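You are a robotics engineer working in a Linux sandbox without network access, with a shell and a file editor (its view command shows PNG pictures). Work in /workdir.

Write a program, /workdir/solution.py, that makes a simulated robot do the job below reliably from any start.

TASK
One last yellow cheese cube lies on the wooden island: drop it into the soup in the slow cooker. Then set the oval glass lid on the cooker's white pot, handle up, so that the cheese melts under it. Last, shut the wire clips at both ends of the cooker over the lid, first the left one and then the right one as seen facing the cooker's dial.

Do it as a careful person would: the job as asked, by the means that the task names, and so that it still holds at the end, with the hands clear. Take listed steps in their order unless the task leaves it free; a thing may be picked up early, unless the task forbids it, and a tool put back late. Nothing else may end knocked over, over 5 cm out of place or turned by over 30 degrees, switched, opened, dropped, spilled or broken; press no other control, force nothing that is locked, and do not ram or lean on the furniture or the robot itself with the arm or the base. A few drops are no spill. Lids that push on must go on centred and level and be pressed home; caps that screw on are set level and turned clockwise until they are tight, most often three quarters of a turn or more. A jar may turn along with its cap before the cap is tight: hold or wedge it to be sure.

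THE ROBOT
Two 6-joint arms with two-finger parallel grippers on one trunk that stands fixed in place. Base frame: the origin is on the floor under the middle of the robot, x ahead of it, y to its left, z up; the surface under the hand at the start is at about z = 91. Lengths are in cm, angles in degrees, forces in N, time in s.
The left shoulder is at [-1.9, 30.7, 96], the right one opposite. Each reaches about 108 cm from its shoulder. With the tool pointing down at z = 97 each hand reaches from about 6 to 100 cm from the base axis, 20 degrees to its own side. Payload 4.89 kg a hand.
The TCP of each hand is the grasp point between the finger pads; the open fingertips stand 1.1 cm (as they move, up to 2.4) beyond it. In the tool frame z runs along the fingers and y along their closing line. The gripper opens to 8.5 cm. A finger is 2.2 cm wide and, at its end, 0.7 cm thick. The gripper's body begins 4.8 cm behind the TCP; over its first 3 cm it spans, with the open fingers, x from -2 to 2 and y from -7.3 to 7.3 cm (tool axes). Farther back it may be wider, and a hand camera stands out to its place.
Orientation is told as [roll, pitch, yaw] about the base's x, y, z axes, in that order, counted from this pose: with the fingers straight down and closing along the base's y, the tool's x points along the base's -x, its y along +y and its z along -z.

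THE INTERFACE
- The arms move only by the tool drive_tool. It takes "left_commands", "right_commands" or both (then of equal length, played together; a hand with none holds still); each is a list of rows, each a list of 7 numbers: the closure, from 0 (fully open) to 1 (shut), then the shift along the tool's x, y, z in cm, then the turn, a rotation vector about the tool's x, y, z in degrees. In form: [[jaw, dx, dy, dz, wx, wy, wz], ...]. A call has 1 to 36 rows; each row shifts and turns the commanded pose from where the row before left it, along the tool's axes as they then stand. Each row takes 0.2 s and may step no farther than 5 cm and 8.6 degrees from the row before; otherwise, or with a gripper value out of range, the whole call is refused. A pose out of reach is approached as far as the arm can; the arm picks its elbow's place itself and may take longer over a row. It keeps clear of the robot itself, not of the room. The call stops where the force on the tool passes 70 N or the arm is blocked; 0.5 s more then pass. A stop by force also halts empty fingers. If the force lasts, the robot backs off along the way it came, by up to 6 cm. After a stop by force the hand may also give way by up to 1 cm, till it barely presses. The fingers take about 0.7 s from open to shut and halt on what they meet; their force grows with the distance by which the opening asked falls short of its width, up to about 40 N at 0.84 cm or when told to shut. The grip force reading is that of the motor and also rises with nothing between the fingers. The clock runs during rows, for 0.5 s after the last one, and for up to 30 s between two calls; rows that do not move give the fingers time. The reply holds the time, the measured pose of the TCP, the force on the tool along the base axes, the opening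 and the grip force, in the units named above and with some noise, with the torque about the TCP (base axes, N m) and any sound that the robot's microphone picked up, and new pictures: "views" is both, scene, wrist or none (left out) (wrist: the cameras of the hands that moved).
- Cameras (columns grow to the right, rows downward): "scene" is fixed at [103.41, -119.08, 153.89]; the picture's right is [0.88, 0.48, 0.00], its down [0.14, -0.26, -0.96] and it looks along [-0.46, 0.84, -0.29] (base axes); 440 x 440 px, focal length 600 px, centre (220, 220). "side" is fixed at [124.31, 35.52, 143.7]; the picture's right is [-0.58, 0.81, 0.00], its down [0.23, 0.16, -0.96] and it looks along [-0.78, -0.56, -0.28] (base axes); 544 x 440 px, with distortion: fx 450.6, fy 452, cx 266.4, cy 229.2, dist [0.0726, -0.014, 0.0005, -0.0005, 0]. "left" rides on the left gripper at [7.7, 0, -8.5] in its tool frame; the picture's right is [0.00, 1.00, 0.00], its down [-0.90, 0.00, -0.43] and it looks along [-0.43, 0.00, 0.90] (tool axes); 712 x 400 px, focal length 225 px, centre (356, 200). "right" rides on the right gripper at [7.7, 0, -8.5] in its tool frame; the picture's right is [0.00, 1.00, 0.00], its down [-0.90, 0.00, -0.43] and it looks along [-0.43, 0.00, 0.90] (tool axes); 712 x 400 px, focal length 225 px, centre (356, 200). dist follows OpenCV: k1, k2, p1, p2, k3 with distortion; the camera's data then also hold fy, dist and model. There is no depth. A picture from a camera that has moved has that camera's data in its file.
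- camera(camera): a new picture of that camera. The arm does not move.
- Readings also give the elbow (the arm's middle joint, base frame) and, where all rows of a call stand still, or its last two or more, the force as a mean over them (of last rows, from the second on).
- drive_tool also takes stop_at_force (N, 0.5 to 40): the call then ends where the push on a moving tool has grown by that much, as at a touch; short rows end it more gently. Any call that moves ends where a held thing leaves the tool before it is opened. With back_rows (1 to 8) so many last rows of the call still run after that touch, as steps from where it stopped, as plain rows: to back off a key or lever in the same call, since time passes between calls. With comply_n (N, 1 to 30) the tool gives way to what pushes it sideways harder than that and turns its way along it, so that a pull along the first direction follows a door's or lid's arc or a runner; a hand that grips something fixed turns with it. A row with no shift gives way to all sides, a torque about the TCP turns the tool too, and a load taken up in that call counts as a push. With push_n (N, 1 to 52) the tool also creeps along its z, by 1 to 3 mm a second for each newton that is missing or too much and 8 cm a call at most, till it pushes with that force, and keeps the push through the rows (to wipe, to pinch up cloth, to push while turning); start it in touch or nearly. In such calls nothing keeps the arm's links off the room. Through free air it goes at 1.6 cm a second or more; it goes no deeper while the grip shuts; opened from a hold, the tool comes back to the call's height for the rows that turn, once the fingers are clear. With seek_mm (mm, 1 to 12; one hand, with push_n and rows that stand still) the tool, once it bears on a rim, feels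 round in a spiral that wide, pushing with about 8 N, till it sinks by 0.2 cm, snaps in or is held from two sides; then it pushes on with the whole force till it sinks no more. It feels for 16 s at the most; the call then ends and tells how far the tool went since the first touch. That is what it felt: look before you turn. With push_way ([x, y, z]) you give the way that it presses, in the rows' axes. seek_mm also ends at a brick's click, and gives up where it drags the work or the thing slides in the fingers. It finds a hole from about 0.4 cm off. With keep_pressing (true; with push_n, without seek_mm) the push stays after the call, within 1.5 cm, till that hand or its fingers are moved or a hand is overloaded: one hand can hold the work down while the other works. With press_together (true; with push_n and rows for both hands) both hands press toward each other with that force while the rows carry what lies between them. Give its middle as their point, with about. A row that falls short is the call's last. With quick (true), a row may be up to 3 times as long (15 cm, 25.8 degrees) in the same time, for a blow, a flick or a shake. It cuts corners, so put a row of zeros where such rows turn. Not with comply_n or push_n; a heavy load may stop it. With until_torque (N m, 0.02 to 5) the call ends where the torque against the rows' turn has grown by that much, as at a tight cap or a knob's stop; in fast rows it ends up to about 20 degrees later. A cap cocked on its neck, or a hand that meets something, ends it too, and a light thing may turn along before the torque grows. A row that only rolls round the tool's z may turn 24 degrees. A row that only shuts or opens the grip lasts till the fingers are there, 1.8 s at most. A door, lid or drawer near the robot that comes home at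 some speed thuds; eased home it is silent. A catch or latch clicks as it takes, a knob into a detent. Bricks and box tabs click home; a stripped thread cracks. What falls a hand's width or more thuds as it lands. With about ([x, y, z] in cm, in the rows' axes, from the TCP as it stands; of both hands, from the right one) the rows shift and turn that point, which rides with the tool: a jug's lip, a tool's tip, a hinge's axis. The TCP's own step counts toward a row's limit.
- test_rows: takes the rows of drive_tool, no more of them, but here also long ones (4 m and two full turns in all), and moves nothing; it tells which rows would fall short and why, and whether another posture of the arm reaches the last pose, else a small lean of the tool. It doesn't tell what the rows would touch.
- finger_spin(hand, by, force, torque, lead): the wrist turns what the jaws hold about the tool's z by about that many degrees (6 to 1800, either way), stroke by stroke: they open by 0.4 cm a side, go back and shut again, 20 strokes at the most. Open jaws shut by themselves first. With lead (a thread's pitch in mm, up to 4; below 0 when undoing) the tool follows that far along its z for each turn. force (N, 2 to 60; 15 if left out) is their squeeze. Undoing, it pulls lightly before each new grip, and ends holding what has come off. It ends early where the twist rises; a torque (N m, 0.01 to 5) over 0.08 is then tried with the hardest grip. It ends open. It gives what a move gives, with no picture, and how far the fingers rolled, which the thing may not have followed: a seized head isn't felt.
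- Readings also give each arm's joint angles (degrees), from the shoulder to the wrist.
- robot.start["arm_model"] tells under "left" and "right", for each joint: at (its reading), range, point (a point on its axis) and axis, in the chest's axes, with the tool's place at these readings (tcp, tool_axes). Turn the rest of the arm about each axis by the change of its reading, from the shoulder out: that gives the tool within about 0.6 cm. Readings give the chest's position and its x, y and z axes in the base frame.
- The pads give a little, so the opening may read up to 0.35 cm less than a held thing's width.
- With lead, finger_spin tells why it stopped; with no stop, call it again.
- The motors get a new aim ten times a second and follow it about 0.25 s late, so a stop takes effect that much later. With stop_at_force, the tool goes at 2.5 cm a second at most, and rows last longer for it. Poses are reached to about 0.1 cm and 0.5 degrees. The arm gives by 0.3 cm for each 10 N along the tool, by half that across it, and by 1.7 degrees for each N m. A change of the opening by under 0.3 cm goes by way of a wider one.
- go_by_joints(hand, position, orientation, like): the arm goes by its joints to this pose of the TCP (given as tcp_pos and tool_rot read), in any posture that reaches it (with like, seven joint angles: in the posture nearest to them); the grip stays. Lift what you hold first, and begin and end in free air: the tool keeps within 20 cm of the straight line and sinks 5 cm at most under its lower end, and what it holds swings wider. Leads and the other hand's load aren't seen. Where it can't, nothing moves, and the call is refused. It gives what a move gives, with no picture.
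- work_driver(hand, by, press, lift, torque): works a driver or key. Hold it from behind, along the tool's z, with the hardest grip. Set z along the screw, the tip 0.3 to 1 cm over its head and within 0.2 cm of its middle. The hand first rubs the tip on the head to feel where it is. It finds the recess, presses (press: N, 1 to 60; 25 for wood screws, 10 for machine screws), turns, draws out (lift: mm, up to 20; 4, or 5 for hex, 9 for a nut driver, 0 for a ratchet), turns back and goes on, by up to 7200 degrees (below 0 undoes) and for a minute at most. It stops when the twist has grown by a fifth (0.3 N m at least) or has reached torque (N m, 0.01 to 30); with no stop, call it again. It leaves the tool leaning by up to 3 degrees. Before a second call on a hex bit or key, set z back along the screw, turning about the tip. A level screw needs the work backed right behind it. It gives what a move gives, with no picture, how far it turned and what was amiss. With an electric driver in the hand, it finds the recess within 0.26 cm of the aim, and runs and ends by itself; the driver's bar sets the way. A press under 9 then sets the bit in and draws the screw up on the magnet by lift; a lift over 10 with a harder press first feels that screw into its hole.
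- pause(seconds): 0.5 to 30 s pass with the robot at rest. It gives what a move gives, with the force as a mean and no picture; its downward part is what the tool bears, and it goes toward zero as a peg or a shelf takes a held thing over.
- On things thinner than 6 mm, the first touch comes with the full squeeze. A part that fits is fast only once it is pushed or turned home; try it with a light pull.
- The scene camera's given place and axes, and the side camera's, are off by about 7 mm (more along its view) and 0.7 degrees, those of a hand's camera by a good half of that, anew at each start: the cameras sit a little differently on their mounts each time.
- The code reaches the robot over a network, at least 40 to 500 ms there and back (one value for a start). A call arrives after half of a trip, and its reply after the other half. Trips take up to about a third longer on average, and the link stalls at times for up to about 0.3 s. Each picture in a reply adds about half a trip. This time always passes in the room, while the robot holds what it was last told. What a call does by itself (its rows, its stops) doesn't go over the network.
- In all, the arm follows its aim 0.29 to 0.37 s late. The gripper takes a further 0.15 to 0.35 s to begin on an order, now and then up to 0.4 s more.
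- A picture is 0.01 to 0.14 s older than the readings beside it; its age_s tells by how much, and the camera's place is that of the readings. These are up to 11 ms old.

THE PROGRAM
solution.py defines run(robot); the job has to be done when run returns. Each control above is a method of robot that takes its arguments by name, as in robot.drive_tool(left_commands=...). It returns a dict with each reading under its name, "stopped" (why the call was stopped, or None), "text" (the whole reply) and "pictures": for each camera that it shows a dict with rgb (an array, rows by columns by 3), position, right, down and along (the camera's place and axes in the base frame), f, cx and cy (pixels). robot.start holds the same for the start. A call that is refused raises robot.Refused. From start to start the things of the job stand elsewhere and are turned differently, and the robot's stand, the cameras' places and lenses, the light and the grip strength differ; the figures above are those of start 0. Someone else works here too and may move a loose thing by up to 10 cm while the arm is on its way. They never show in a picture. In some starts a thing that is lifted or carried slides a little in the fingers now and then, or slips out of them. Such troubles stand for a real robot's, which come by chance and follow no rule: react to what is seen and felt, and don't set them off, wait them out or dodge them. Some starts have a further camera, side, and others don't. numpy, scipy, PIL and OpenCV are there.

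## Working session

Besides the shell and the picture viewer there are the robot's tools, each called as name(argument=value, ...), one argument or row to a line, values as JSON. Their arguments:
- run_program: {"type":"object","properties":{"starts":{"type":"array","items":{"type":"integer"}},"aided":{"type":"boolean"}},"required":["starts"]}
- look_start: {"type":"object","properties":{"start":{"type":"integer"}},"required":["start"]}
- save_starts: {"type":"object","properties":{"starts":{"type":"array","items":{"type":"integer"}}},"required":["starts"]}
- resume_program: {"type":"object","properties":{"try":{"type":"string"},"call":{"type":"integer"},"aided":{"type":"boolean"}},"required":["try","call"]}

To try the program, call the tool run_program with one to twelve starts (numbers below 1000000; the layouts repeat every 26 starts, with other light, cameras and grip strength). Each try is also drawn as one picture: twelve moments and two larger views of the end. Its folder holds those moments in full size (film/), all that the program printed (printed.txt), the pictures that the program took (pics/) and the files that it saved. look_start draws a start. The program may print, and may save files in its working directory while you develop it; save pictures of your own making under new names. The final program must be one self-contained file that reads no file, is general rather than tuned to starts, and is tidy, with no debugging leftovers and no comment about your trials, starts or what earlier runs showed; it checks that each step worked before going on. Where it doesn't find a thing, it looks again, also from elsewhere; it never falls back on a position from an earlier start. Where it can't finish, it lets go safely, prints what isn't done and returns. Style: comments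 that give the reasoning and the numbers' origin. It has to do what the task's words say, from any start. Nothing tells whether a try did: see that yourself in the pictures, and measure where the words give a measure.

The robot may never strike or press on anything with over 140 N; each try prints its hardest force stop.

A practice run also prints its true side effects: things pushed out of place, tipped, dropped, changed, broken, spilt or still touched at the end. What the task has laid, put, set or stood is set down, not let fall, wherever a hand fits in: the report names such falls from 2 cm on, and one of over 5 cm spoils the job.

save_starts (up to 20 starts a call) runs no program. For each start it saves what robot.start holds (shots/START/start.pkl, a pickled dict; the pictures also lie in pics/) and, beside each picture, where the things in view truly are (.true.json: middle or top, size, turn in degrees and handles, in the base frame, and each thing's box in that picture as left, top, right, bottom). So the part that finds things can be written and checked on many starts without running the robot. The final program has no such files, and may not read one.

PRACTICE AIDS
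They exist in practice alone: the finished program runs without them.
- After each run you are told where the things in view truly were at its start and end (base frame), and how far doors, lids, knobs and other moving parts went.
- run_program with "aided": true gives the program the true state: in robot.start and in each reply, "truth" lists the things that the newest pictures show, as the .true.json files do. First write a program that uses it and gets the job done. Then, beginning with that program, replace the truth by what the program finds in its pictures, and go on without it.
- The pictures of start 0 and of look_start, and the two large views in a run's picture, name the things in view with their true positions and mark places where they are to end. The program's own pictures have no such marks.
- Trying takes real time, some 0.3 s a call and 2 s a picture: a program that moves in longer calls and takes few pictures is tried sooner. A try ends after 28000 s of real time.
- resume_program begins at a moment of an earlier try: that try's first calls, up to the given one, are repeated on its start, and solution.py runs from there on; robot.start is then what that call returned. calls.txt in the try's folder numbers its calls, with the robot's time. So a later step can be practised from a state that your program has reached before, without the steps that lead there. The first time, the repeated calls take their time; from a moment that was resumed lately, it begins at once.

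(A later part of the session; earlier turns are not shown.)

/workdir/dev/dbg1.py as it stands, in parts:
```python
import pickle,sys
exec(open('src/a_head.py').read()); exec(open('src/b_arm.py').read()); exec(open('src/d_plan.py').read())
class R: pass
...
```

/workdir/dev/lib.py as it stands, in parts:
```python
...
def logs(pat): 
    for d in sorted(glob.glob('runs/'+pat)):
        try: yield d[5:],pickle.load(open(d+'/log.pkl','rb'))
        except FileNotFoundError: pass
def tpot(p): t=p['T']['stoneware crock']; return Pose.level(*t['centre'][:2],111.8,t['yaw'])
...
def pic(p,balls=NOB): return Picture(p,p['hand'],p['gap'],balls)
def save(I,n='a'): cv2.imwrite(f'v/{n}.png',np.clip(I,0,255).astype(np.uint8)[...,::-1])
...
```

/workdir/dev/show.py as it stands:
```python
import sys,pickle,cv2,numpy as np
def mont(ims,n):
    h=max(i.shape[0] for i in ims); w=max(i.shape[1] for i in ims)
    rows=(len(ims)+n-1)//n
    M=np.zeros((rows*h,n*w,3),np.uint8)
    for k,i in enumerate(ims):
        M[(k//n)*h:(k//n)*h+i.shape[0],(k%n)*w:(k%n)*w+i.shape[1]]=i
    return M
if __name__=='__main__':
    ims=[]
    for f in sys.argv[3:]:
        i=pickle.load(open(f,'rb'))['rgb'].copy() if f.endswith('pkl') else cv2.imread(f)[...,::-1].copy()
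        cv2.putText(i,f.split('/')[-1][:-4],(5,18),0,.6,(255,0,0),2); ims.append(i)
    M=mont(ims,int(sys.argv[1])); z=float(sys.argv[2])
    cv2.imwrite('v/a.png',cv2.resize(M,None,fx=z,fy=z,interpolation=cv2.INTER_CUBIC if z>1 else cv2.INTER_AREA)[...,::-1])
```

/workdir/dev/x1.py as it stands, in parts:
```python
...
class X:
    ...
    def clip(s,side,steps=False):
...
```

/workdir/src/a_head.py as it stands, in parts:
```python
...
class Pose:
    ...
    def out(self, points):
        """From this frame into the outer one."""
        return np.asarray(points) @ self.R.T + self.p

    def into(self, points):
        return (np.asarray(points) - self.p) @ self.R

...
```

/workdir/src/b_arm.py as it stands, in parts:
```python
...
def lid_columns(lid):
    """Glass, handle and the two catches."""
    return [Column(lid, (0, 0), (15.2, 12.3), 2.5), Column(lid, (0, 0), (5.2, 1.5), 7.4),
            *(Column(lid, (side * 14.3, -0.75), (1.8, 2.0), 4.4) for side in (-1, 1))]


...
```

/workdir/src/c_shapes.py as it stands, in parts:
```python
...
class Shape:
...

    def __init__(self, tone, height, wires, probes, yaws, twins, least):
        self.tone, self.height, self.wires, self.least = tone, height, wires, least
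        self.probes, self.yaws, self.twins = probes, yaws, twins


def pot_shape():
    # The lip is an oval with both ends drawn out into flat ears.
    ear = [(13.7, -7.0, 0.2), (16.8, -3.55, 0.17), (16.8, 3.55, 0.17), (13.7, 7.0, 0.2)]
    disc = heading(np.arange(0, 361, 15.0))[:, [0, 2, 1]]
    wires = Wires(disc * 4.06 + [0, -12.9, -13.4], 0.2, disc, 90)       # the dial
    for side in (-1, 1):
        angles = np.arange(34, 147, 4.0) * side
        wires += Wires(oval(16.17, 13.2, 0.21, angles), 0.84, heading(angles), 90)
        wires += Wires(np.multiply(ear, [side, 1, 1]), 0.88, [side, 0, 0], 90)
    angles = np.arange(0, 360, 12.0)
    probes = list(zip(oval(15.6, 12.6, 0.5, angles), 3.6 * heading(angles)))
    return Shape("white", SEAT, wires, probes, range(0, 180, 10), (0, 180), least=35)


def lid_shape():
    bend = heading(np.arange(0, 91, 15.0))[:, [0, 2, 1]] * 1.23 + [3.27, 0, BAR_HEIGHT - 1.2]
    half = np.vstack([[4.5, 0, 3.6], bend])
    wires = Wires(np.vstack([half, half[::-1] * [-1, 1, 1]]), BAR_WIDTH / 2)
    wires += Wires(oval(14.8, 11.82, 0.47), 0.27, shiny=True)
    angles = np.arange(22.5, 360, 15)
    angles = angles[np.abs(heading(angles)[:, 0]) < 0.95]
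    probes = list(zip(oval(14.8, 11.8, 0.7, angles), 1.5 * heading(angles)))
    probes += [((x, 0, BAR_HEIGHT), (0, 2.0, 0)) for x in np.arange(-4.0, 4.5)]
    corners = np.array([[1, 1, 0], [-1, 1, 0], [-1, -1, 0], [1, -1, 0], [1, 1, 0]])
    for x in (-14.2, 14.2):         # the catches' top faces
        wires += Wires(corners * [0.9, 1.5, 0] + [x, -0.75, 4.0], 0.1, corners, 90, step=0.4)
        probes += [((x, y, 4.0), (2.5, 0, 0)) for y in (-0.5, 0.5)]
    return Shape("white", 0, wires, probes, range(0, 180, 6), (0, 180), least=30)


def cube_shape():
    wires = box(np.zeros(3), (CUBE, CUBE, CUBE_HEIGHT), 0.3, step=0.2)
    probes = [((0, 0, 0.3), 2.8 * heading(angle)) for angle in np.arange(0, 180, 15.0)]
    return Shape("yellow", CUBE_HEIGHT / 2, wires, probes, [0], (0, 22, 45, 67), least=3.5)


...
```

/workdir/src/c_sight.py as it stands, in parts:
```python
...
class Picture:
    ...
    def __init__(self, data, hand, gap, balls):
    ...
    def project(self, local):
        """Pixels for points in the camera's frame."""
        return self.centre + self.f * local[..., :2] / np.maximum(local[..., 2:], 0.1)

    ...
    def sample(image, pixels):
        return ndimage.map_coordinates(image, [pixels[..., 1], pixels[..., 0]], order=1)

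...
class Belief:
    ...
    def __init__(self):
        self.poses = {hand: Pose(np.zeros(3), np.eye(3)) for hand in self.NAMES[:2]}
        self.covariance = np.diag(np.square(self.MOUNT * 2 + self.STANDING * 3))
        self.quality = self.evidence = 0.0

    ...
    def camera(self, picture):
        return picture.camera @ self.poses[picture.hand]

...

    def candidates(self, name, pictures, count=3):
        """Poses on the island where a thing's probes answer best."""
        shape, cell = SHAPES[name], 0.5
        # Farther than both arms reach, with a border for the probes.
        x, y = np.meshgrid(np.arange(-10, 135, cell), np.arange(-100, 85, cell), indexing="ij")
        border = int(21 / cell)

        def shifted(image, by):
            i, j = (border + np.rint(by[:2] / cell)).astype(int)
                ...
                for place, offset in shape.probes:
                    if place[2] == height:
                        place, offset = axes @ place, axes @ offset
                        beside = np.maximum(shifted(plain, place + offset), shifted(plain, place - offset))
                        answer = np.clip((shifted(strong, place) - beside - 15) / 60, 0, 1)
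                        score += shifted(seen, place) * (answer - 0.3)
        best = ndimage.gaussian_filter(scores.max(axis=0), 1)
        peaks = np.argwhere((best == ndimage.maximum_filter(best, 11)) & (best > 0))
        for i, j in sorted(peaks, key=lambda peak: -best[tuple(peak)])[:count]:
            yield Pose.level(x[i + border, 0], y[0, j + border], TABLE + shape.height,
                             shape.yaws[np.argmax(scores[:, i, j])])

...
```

View /workdir/v/a.png

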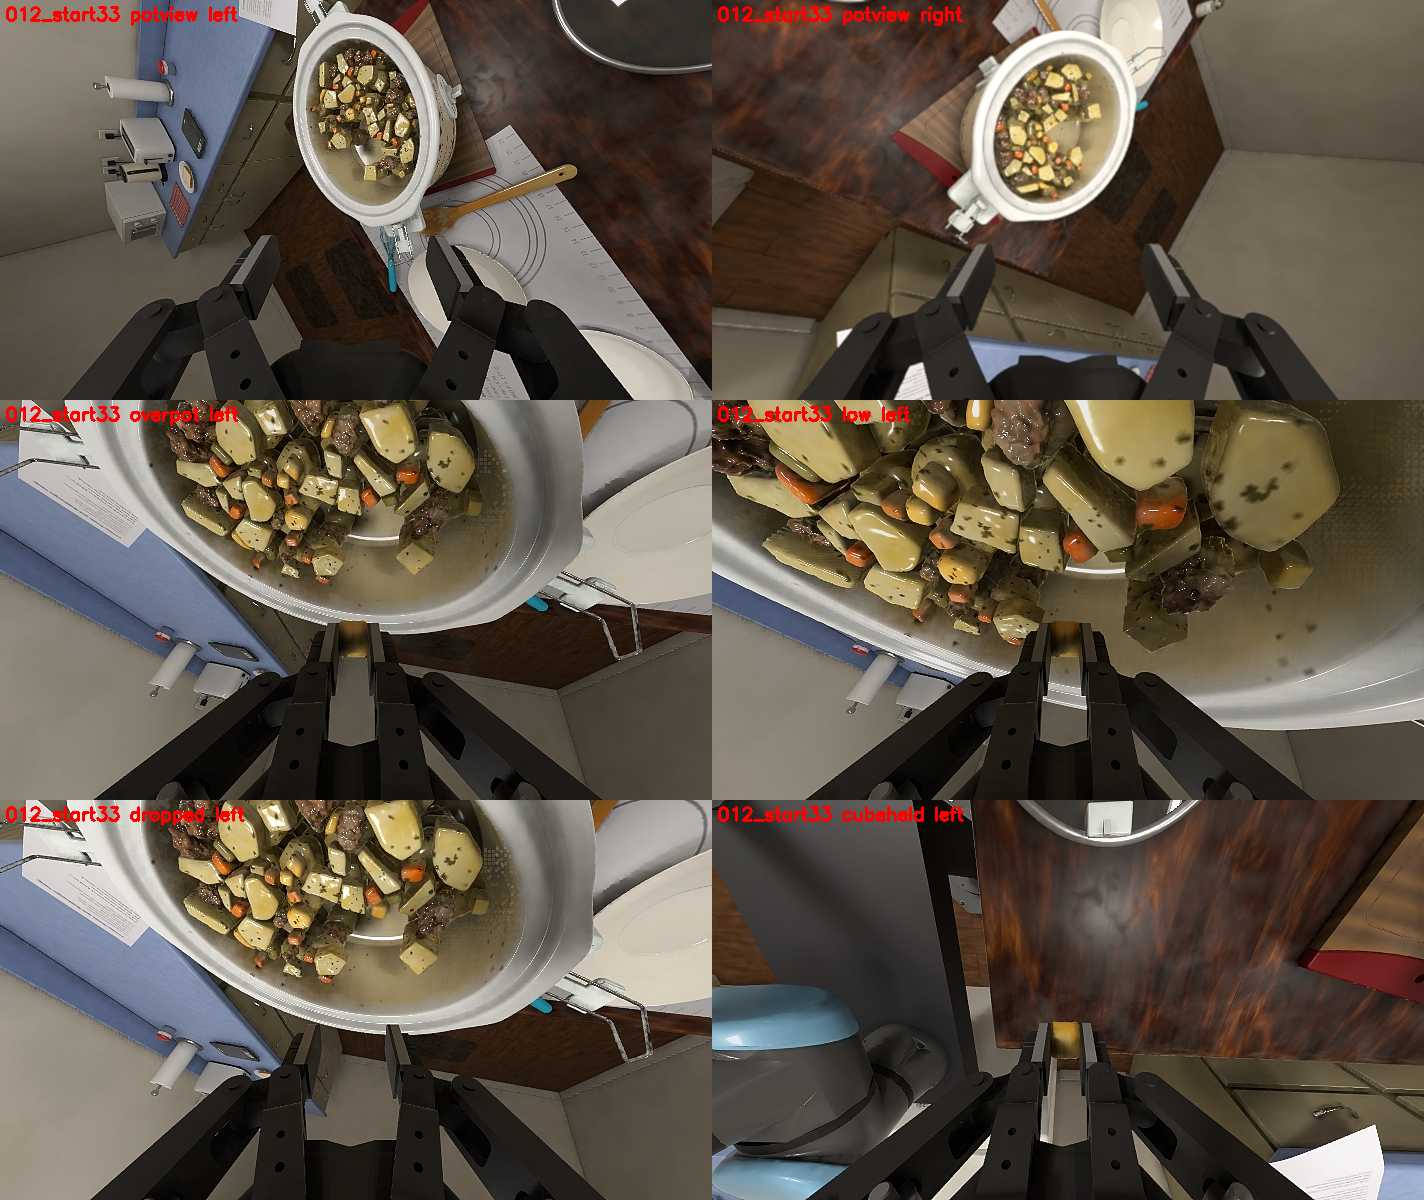

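View /workdir/v/b.png

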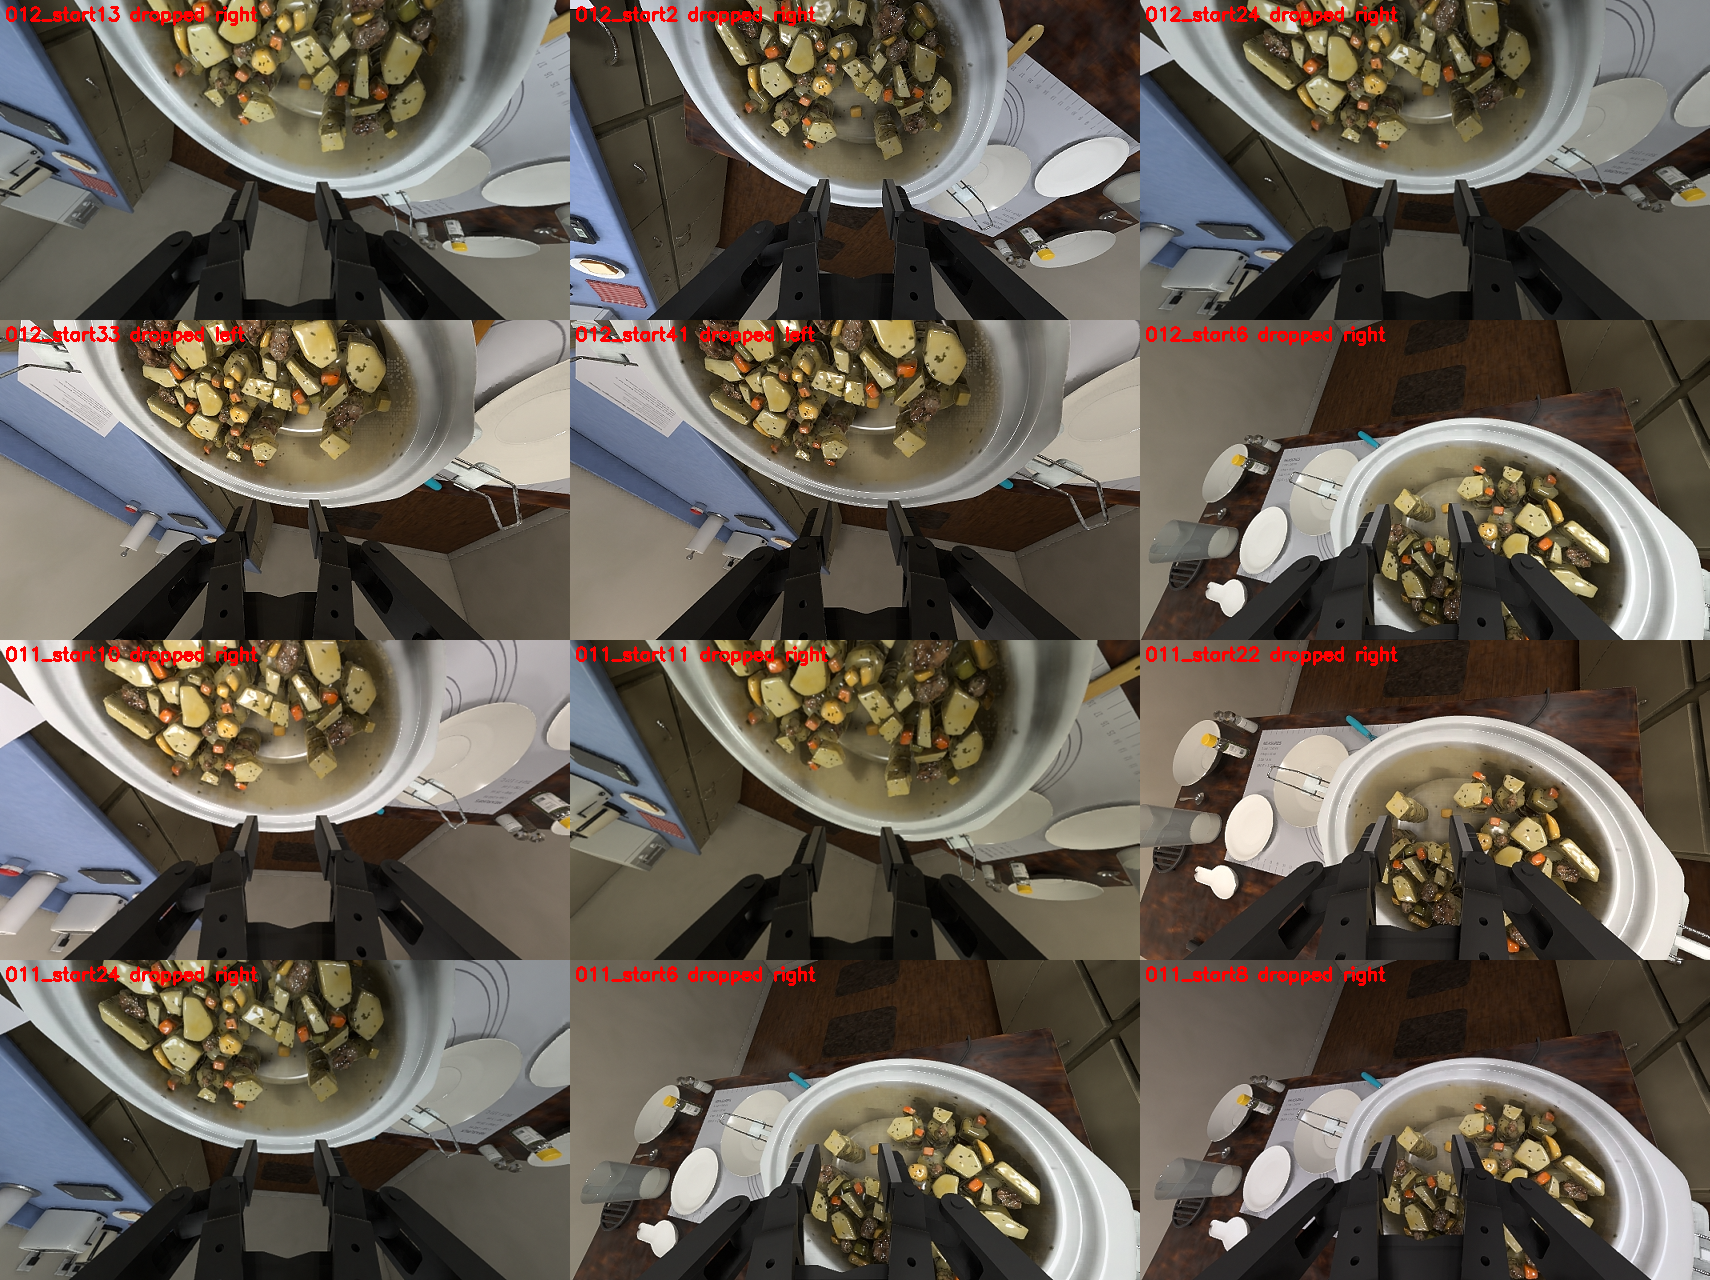

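```bash
cd /workdir; python3 - <<'E'
import re
def sub(f,a,b):
    s=open(f).read(); assert s.count(a)==1,(f,a,s.count(a)); open(f,'w').write(s.replace(a,b))
sub('src/b_arm.py','(1.8, 2.0), 4.4)','(1.8, 2.0), 5.0)')
sub('src/c_sight.py','def candidates(self, name, pictures, count=3):','def candidates(self, name, pictures):')
sub('src/c_sight.py','[:count]:','[:shape.tries]:')
sub('src/c_shapes.py','''    def __init__(self, tone, height, wires, probes, yaws, twins, least):
        self.tone, self.height, self.wires, self.least = tone, height, wires, least
        self.probes, self.yaws, self.twins = probes, yaws, twins
''','''    def __init__(self, tone, height, wires, probes, yaws, twins, tries, least, share):
        self.tone, self.height, self.wires = tone, height, wires
        self.probes, self.yaws, self.twins, self.tries = probes, yaws, twins, tries
        self.least, self.share = least, share
''')
sub('src/c_shapes.py','(0, 180), least=35)','(0, 180), 3, least=35, share=0.55)')
sub('src/c_shapes.py','(0, 180), least=30)','(0, 180), 3, least=30, share=0.55)')
sub('src/c_shapes.py','(0, 22, 45, 67), least=3.5)','(0, 22, 45, 67), 8,\n                 least=3.5, share=0.7)')
E
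(python3 dev/t4.py '011_*' > /tmp/t4a.txt 2>&1 &) ; python3 dev/t4.py '012_*' > /tmp/t4b.txt 2>&1; sleep 5; cat /tmp/t4a.txt /tmp/t4b.txt | cut -c1-220
```

```text
== 011_start10
  rough pot[-0.40 -0.03 +0.01 -0.2 q0.91 e106]
  search pot[-0.53 -0.01 +0.00 -0.1 q0.91 e106]  search lid[-0.23 +0.21 -0.02 +0.5 q0.90 e154]  search cube[-0.08 +0.07 +0.03 +2.2 q0.97 e13]
   cube12     r  cube[-0.08 +0.06 +0.03 +2.4 q1.00 e4]
   cube4      r  cube[-0.08 +0.07 +0.04 +2.2 q1.00 e4]
   cube0      r  cube[-0.08 +0.09 +0.04 +2.1 q1.00 e4]
   lid14open  r  lid[-0.08 +0.05 -0.02 +0.2 q0.86 e39]
   lid5open   r  lid[-0.08 +0.04 -0.01 +0.2 q0.84 e27]
   lid0open   r  lid[-0.08 +0.04 -0.01 +0.2 q0.71 e13]
   lid0       r  lid[-0.19 -0.01 +0.20 +1.0 t0.5 q1.00 e23]
   lifted     r  lid[-0.23 -0.03 +0.28 +1.2 t0.5 q1.00 e23]
== 011_start11
  rough pot[-0.19 -0.52 +0.02 -0.2 q0.96 e100]
  search pot[-0.19 -0.52 +0.02 -0.2 q0.96 e100]  search lid[-0.07 -0.45 -0.04 -0.4 q0.95 e153]  search cube[+0.02 -0.04 +0.02 +3.7 q0.99 e21]
   cube12     r  cube[+0.01 -0.03 +0.02 +4.0 q0.97 e3]
   cube4      r  cube[+0.01 -0.03 +0.03 +3.6 q1.00 e4]
   cube0      r  cube[+0.01 -0.03 +0.03 +3.3 q1.00 e4]
   lid14open  r  lid[-0.03 -0.04 -0.03 -0.3 q0.91 e46]
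   lid5open   r  lid[-0.03 -0.04 -0.03 -0.3 q0.92 e33]
   lid0open   r  lid[-0.04 -0.04 -0.03 -0.2 q0.90 e26]
   lid0       r  lid[-0.10 +0.02 -0.02 +0.5 t0.6 q0.99 e22]
   lifted     r  lid[-0.11 -0.02 +0.02 +0.3 t0.7 q0.95 e20]
== 011_start22
  rough pot[-0.10 -0.07 +0.00 -0.0 q0.87 e90]
  search pot[-0.10 -0.07 +0.00 -0.0 q0.87 e90]  search lid[-0.01 -0.02 -0.03 -0.4 q0.96 e169]  search cube[+0.04 +0.05 +0.00 +2.4 q0.99 e17]
   cube12     r  cube[+0.03 +0.05 -0.00 +2.2 q1.00 e4]
   cube4      r  cube[+0.02 +0.05 -0.00 +2.3 q1.00 e4]
   cube0      r  cube[+0.04 +0.03 -0.00 +2.2 q1.00 e4]
   lid14open  l  lid[-0.07 +0.04 -0.01 -0.4 q0.91 e45]
   lid5open   l  lid[-4.67 +3.23 -0.00 -0.4 q0.09 e-33] REJ search lid[-0.02 +0.01 -0.04 -0.2 q0.85 e26]
   lidagain   l  lid[-0.00 -0.02 -0.04 -0.3 q0.88 e34]
   lid14open  l  lid[-0.02 -0.03 -0.03 -0.4 q0.91 e46]
   lid5open   l  lid[-0.02 -0.04 -0.03 -0.5 q0.86 e29]
   lid0open   l  lid[-0.02 -0.04 -0.03 -0.4 q0.79 e16]
   lid0       l  lid[+0.04 +0.00 -0.00 -1.3 t0.6 q0.98 e15]
   lifted     l  lid[+0.04 -0.09 +0.01 -1.1 t0.9 q1.00 e16]
== 011_start24
  rough pot[-0.32 -0.37 +0.01 +0.1 q0.86 e93]
  search pot[-0.32 -0.37 +0.01 +0.1 q0.86 e93]  search lid[-0.43 -0.41 -0.05 +0.2 q0.94 e160]  search cube[-0.22 -0.29 +0.03 +2.1 q0.96 e13]
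   cube12     r  cube[-0.23 -0.26 +0.03 +1.8 q0.85 e2]
   cube4      r  cube[-0.22 -0.27 +0.04 +1.8 q1.00 e4]
   cube0      r  cube[-0.19 -0.27 +0.03 +1.6 q1.00 e4]
   lid14open  r  lid[-0.07 -0.05 -0.05 +0.2 q0.91 e44]
   lid5open   r  lid[-0.07 -0.05 -0.05 +0.1 q0.94 e37]
   lid0open   r  lid[-0.07 -0.06 -0.05 +0.1 q0.89 e27]
   lid0       r  lid[-0.08 -0.00 +0.01 +0.3 t0.7 q1.00 e24]
   lifted     r  lid[-0.11 +0.03 +0.08 +0.5 q1.00 e24]
== 011_start6
  rough NONE
  search pot[+0.25 +0.37 +0.02 -0.5 q0.75 e68]  search lid[-0.14 +0.22 -0.04 +0.1 q0.92 e201]  search cube[+0.05 +0.15 -0.00 +0.7 q0.99 e17]
   cube12     r  cube[+0.05 +0.15 -0.00 +1.1 q1.00 e4]
   cube4      r  cube[+0.05 +0.16 +0.00 +1.1 q1.00 e4]
   cube0      r  cube[+0.06 +0.16 +0.00 +1.2 q1.00 e4]
   lid14open  r  lid[-0.08 +0.04 -0.03 +0.0 q0.87 e36]
   lid5open   r  lid[-0.07 +0.02 -0.03 +0.0 q0.90 e31]
   lid0open   r  lid[-0.07 +0.02 -0.03 -0.0 q0.64 e7]
   lid0       r  lid[-0.15 -0.21 +0.04 -0.4 q0.77 e9]
   slipped
   lidagain   r  lid[-0.15 +0.00 +0.00 +0.1 q0.95 e42]
   lid14open  r  lid[-0.15 -0.03 -0.00 -0.1 q0.92 e43]
   lid5open   r  lid[-0.15 -0.04 +0.00 -0.1 q0.89 e30]
   lid0open   r  lid[-0.15 -0.04 +0.00 -0.1 q0.67 e8]
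   lid0       r  lid[+0.06 +0.09 +0.23 -0.6 t1.7 q0.77 e10]
   lifted     r  lid[+0.04 -0.00 +0.21 -0.9 t1.8 q0.77 e10]
== 011_start8
  rough pot[-0.14 +0.23 +0.01 -0.2 q0.83 e76]
  search pot[-0.14 +0.23 +0.01 -0.2 q0.83 e76]  search lid[+0.12 +0.07 -0.06 +0.4 q0.93 e214]  search cube[+0.24 +0.09 +0.01 +2.7 q0.98 e20]
   cube12     r  cube[+0.23 +0.08 +0.00 +2.1 q0.88 e3]
   cube4      r  cube[+0.22 +0.08 +0.00 +1.9 q1.00 e4]
   cube0      r  cube[+0.21 +0.08 -0.01 +1.5 q1.00 e4]
   lid14open  l  lid[+0.03 +0.05 -0.04 +0.4 q0.93 e48]
   lid5open   l  lid[+0.03 +0.04 -0.04 +0.5 q0.95 e39]
   lid0open   l  lid[+0.04 +0.04 -0.04 +0.5 q0.85 e24]
   lid0       l  lid[-0.00 -0.01 +0.02 +0.5 t0.4 q0.97 e22]
   lifted     l  lid[+0.08 +0.32 +0.07 +1.2 t0.4 q0.99 e23]
   lid14open  r  lid[-0.01 -0.14 -0.07 -0.1 t0.3 q0.92 e41]
   lid5open   r  lid[-0.07 -0.17 -0.04 -0.2 q0.84 e26]
   lid0open   r  lid[-0.06 -0.17 -0.05 -0.2 q0.69 e10]
   lid0       r  lid[-0.11 -0.21 +0.07 +0.2 t0.9 q0.90 e12]
   lifted     r  lid[-0.21 -0.43 -0.00 +0.4 t1.3 q0.96 e14]
== 012_start13
  rough pot[-0.35 +0.54 -0.00 +0.3 q0.94 e109]
  search pot[+0.01 +0.09 +0.01 +0.1 q0.91 e185]  search lid[-0.01 -0.02 -0.03 -0.2 q0.94 e200]  search cube[+0.09 -0.06 +0.02 -0.1 q0.95 e8]
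   cube12     r  cube[+0.06 -0.03 +0.02 -0.0 q1.00 e4]
   cube4      r  cube[+0.05 -0.02 +0.02 +0.2 q1.00 e4]
   cube0      r  cube[+0.06 -0.03 +0.02 +0.3 q1.00 e4]
   lid14open  r  lid[-0.01 -0.00 -0.04 -0.2 q0.94 e47]
   lid5open   r  lid[-0.01 -0.00 -0.05 -0.2 q0.93 e34]
   lid0open   r  lid[-0.01 -0.00 -0.05 -0.2 q0.91 e25]
   lid0       r  lid[+0.06 +0.01 -0.04 -0.4 t0.3 q1.00 e23]
   lifted     r  lid[+0.12 -0.04 -0.02 -0.1 t0.6 q1.00 e23]
   observe    l  lid[-0.15 -0.07 -0.06 -0.1 t0.9 q0.97 e61] pot[-0.04 +0.08 -0.00 +0.0 q0.83 e27]  REL [-0.1  -0.14 -0.04] true tilt 1
   obset      l  lid[-0.01 +0.01 -0.04 -0.7 q0.96 e59] pot[-0.05 +0.07 +0.00 -0.0 q0.85 e34]  REL [ 0.04 -0.07 -0.04] true tilt 0
   oblidon    l  lid[+0.01 -0.09 -0.03 +0.5 q0.90 e97] pot[-0.05 +0.07 +0.00 -0.0 q0.83 e39]  REL [ 0.06 -0.16 -0.04] true tilt 0
   potendleft l  lid[+0.02 +0.02 -0.04 +0.5 q0.90 e52] pot[-0.05 +0.07 +0.01 -0.0 q0.85 e37]
== 012_start2
  rough pot[+0.08 -0.10 +0.00 -0.4 q0.85 e121]
  search pot[-0.13 +0.14 -0.01 -0.2 q0.86 e208]  search lid[-0.08 +0.13 -0.03 +0.3 q0.94 e116]  search cube[-0.05 +0.11 +0.03 +5.0 q1.00 e7]
   cube12     r  cube[-0.03 +0.05 +0.03 +2.9 q0.97 e3]
   cube4      r  cube[-0.03 +0.04 +0.02 +2.1 q1.00 e4]
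   cube0      r  cube[-0.03 +0.03 +0.02 +1.7 q1.00 e4]
   lid14open  r  lid[-0.02 +0.04 -0.05 +0.3 q0.93 e47]
   lid5open   r  lid[-0.02 +0.05 -0.05 +0.3 q0.93 e37]
   lid0open   r  lid[-0.02 +0.05 -0.05 +0.3 q0.93 e28]
   lid0       r  lid[-0.01 +0.13 -0.01 -0.7 t0.3 q1.00 e25]
   lifted     r  lid[+0.00 +0.09 -0.03 -1.2 t0.9 q1.00 e25]
   observe    l  lid[-0.07 +0.07 +0.12 +0.5 t0.8 q0.90 e57] pot[-0.01 +0.05 -0.03 -0.1 q0.89 e28]  REL [-0.06  0.01  0.14] true tilt 0
   obset      l  lid[-0.05 +0.13 +0.12 +0.4 t0.8 q0.90 e57] pot[-0.01 +0.05 -0.03 -0.1 q0.89 e36]  REL [-0.04  0.08  0.14] true tilt 0
   oblidon    l  lid[+0.06 +0.04 -0.02 +0.1 q0.87 e90] pot[-0.02 +0.05 -0.03 -0.1 q0.88 e41]  REL [ 0.08 -0.01  0.  ] true tilt 0
   potendleft l  lid[+0.06 +0.04 +0.04 +0.1 q0.85 e46] pot[-0.01 +0.03 +0.01 -0.1 q0.94 e45]
== 012_start24
  rough pot[-0.21 -0.40 +0.01 -0.1 q0.83 e94]
  search pot[+0.08 -0.24 +0.03 -0.0 q0.85 e177]  search lid[-0.03 -0.14 -0.06 -0.0 q0.94 e171]  search cube[+0.04 -0.26 -0.00 +4.1 q0.95 e9]
   cube12     r  cube[-0.00 -0.19 +0.01 +3.2 q0.97 e3]
   cube4      r  cube[-0.01 -0.19 +0.01 +2.7 q1.00 e4]
   cube0      r  cube[-0.01 -0.19 +0.01 +2.3 q1.00 e4]
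   lid14open  r  lid[-0.02 -0.08 -0.04 -0.1 q0.90 e43]
   lid5open   r  lid[-0.02 -0.08 -0.04 -0.1 q0.93 e36]
   lid0open   r  lid[-0.02 -0.08 -0.04 -0.0 q0.92 e25]
   lid0       r  lid[+0.02 -0.06 +0.03 +0.5 t0.6 q1.00 e24]
   lifted     r  lid[-0.03 -0.02 +0.05 +0.7 t0.6 q1.00 e24]
   observe    l  lid[-0.08 +0.04 +0.20 +0.3 t1.0 q0.93 e60] pot[+0.02 -0.13 +0.04 -0.1 q0.78 e24]  REL [-0.1   0.17  0.17] true tilt 0
   obset      l  lid[-0.10 +0.01 +0.24 +0.6 t0.8 q0.95 e62] pot[+0.02 -0.12 +0.05 -0.1 q0.84 e35]  REL [-0.11  0.13  0.19] true tilt 0
   oblidon    l  lid[+0.01 -0.08 +0.11 +0.2 q0.89 e92] pot[+0.02 -0.11 +0.06 -0.1 q0.80 e35]  REL [-0.01  0.04  0.05] true tilt 0
   potendleft l  lid[+0.02 -0.07 +0.09 +0.1 q0.87 e49] pot[+0.01 -0.10 +0.06 -0.1 q0.91 e49]
== 012_start33
  rough pot[+0.80 -0.33 +0.01 -0.0 q0.76 e81]
  search pot[+0.10 +0.04 +0.03 -0.0 q0.87 e200]  search lid[+0.10 -0.03 -0.05 -0.1 q0.96 e130]  search cube[+0.06 +0.03 +0.00 +3.1 q1.00 e7]
   cube12     l  cube[+0.02 -0.02 +0.01 +2.2 q1.00 e4]
   cube4      l  cube[+0.02 -0.02 +0.01 +1.8 q1.00 e4]
   cube0      l  cube[+0.03 -0.02 +0.02 +1.5 q1.00 e4]
   lid14open  l  lid[+0.08 -0.02 -0.04 -0.0 q0.92 e47]
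   lid5open   l  lid[+0.07 -0.03 -0.04 +0.0 q0.96 e38]
   lid0open   l  lid[+0.07 -0.03 -0.03 +0.0 q0.89 e26]
   lid0       l  lid[-0.03 -0.01 +0.06 +1.3 t0.4 q1.00 e24]
   lifted     l  lid[-0.05 -0.05 +0.16 +1.4 t0.4 q1.00 e24]
   observe    r  lid[-0.18 -0.18 +0.18 -0.3 t1.2 q0.77 e37] pot[+0.06 +0.01 +0.03 +0.0 q0.92 e21]  REL [-0.25 -0.19  0.15] true tilt 0
   obset      r  lid[-0.11 -0.20 +0.25 -0.3 t0.9 q0.75 e34] pot[+0.07 +0.01 +0.03 +0.0 q0.86 e26]  REL [-0.18 -0.21  0.22] true tilt 0
   oblidon    r  lid[+0.00 -0.09 +0.10 -0.5 t0.5 q0.77 e66] pot[+0.07 +0.01 +0.03 +0.1 q0.75 e23]  REL [-0.06 -0.1   0.07] true tilt 0
   potendleft l  lid[+0.05 -0.07 +0.10 -0.5 t0.4 q0.93 e56] pot[+0.08 +0.01 +0.04 +0.0 q0.92 e45]
== 012_start41
  rough pot[-0.37 -0.06 +0.00 +0.1 q0.91 e131]
  search pot[-0.13 +0.01 +0.03 +0.0 q0.92 e227]  search lid[-0.12 +0.01 -0.03 -0.3 q0.95 e129]  search cube[-0.07 +0.01 +0.04 +1.0 q1.00 e10]
   cube12     l  cube[-0.10 -0.00 +0.04 +0.2 q0.97 e3]
   cube4      l  cube[-0.10 -0.00 +0.04 +0.7 q1.00 e4]
   cube0      l  cube[-0.10 +0.00 +0.04 +0.8 q1.00 e4]
   lid14open  l  lid[-0.14 -0.02 -0.03 -0.3 q0.92 e47]
   lid5open   l  lid[-0.14 -0.02 -0.02 -0.3 q0.92 e34]
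   lid0open   l  lid[-0.14 -0.02 -0.02 -0.3 q0.87 e22]
   lid0       l  lid[-0.26 -0.09 +0.10 +1.9 t0.3 q1.00 e23]
   lifted     l  lid[-0.23 -0.10 +0.12 +1.8 q0.99 e22]
   observe    r  lid[-0.04 -0.07 +0.05 +0.5 t0.7 q0.82 e44] pot[-0.03 -0.02 -0.01 +0.0 q0.88 e18]  REL [-0.03 -0.04  0.05] true tilt 1
   obset      r  lid[-0.08 -0.14 +0.06 +0.4 q0.89 e51] pot[-0.02 -0.02 -0.01 +0.0 q0.89 e27]  REL [-0.07 -0.12  0.06] true tilt 0
   oblidon    r  lid[-0.09 -0.13 +0.02 +0.4 q0.86 e87] pot[-0.02 -0.02 -0.00 +0.1 q0.75 e22]  REL [-0.07 -0.11  0.03] true tilt 0
   potendleft l  lid[-0.08 -0.14 +0.02 +0.4 q0.89 e51] pot[-0.03 -0.02 -0.01 +0.0 q0.95 e48]
== 012_start6
  rough pot[+1.60 -0.46 -0.00 -175.4 q0.81 e54]
  search pot[-0.18 -0.01 +0.02 +0.0 q0.92 e209]  search lid[-0.10 -0.02 -0.03 +0.0 q0.94 e265]  search cube[-0.10 -0.01 +0.07 -7.5 q0.95 e16]
   cube12     r  cube[-0.11 +0.00 +0.08 -4.7 q1.00 e4]
   cube4      r  cube[-0.11 +0.00 +0.09 -3.0 q1.00 e4]
   cube0      r  cube[-0.11 +0.00 +0.09 -2.1 q1.00 e4]
   lid14open  r  lid[-0.06 -0.01 -0.01 +0.0 q0.90 e40]
   lid5open   r  lid[-0.06 -0.01 -0.01 -0.0 q0.90 e31]
   lid0open   r  lid[-0.05 -0.01 -0.00 -0.0 q0.66 e8]
   lid0       r  lid[-0.18 -0.17 +0.13 -0.5 q0.81 e11]
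   lifted     r  lid[-0.23 -0.23 +0.12 -1.4 t0.6 q0.83 e11]
   observe    l  lid[+0.02 -0.03 +0.02 -0.3 t0.4 q0.91 e48] pot[-0.05 -0.01 -0.03 +0.1 q0.85 e28]  REL [ 0.07 -0.03  0.05] true tilt 0
   obset      l  lid[-0.03 +0.05 +0.29 +1.0 t0.7 q0.81 e36] pot[-0.05 -0.01 -0.03 +0.1 q0.89 e38]  REL [0.02 0.05 0.32] true tilt 0
   oblidon    l  lid[-0.03 +0.05 +0.02 +0.3 q0.85 e80] pot[-0.05 -0.01 -0.04 +0.1 q0.85 e41]  REL [0.02 0.06 0.05] true tilt 0
   potendleft l  lid[-0.03 +0.04 +0.01 +0.2 q0.87 e48] pot[-0.06 -0.01 -0.03 +0.1 q0.92 e50]
```

```bash
cd /workdir; cat > dev/t7.py <<'E'
exec(open('dev/lib.py').read())
ims=[]
for n,L in logs('012_*'):
    pot=tpot(L[4]); P=[pic(p) for p in L[4:6]]
    x,y=np.meshgrid(np.arange(-14,14.01,.2),np.arange(11,-11.01,-.2)); busy=0
    for p in P:
        pix=p.project(p.camera.into(pot.out(np.dstack([x,y,np.full_like(x,-1.8)]))))
        ims.append(cv2.resize(np.dstack([p.sample(p.rgb[...,k],pix) for k in range(3)]),None,fx=3,fy=3).clip(0,255).astype(np.uint8))
        g=p.sample(p.rgb[...,0],pix); busy=busy+ndimage.gaussian_filter(ndimage.gaussian_gradient_magnitude(g,1),6)
    busy/=np.median(busy[(x/9)**2+(y/6)**2<1])
    m=np.where((x/9)**2+(y/6)**2<1,busy,9); pk=np.argwhere((m==ndimage.minimum_filter(m,15))&(m<9)); pk=sorted(pk,key=lambda k:m[tuple(k)])
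    print(n,[(round(x[tuple(k)],1),round(y[tuple(k)],1),round(m[tuple(k)],2)) for k in pk[:5]],'at -3.5,3:',m[40,52].round(2))
    ims.append(cv2.resize(cv2.applyColorMap(np.uint8(np.clip(busy*150,0,255)),cv2.COLORMAP_JET)[...,::-1],None,fx=3,fy=3))
save(mont(ims[:12],3))
E
python3 dev/t7.py | sed 's/np.float[36][24]//g'
```

```text
012_start13 [((-4.8), (5.0), (0.13)), ((-0.8), (1.4), (0.37)), ((-8.8), (-1.2), (0.54)), ((4.4), (5.2), (1.02)), ((6.8), (-0.6), (1.16))] at -3.5,3: 0.29
012_start2 [((-4.8), (5.0), (0.17)), ((-0.6), (1.0), (0.39)), ((-8.8), (-1.2), (0.59)), ((-5.4), (-1.2), (0.62)), ((6.6), (-4.0), (1.01))] at -3.5,3: 0.48
012_start24 [((-4.4), (5.2), (0.18)), ((-0.0), (1.2), (0.42)), ((-8.8), (-1.2), (0.61)), ((7.2), (-3.6), (1.14)), ((2.2), (-5.8), (1.16))] at -3.5,3: 0.59
012_start33 [((-4.4), (5.2), (0.21)), ((-0.4), (1.6), (0.38)), ((-8.8), (-1.0), (0.56)), ((-5.2), (-0.6), (0.66)), ((1.8), (-5.8), (1.01))] at -3.5,3: 0.55
012_start41 [((-4.8), (5.0), (0.22)), ((-0.6), (0.8), (0.38)), ((-8.8), (-1.2), (0.58)), ((4.4), (5.2), (1.0)), ((6.4), (-0.6), (1.19))] at -3.5,3: 0.49
012_start6 [((-4.8), (5.0), (0.14)), ((-0.6), (0.6), (0.38)), ((-8.8), (-1.2), (0.61)), ((3.8), (5.4), (0.97)), ((2.2), (-5.8), (1.15))] at -3.5,3: 0.49
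```

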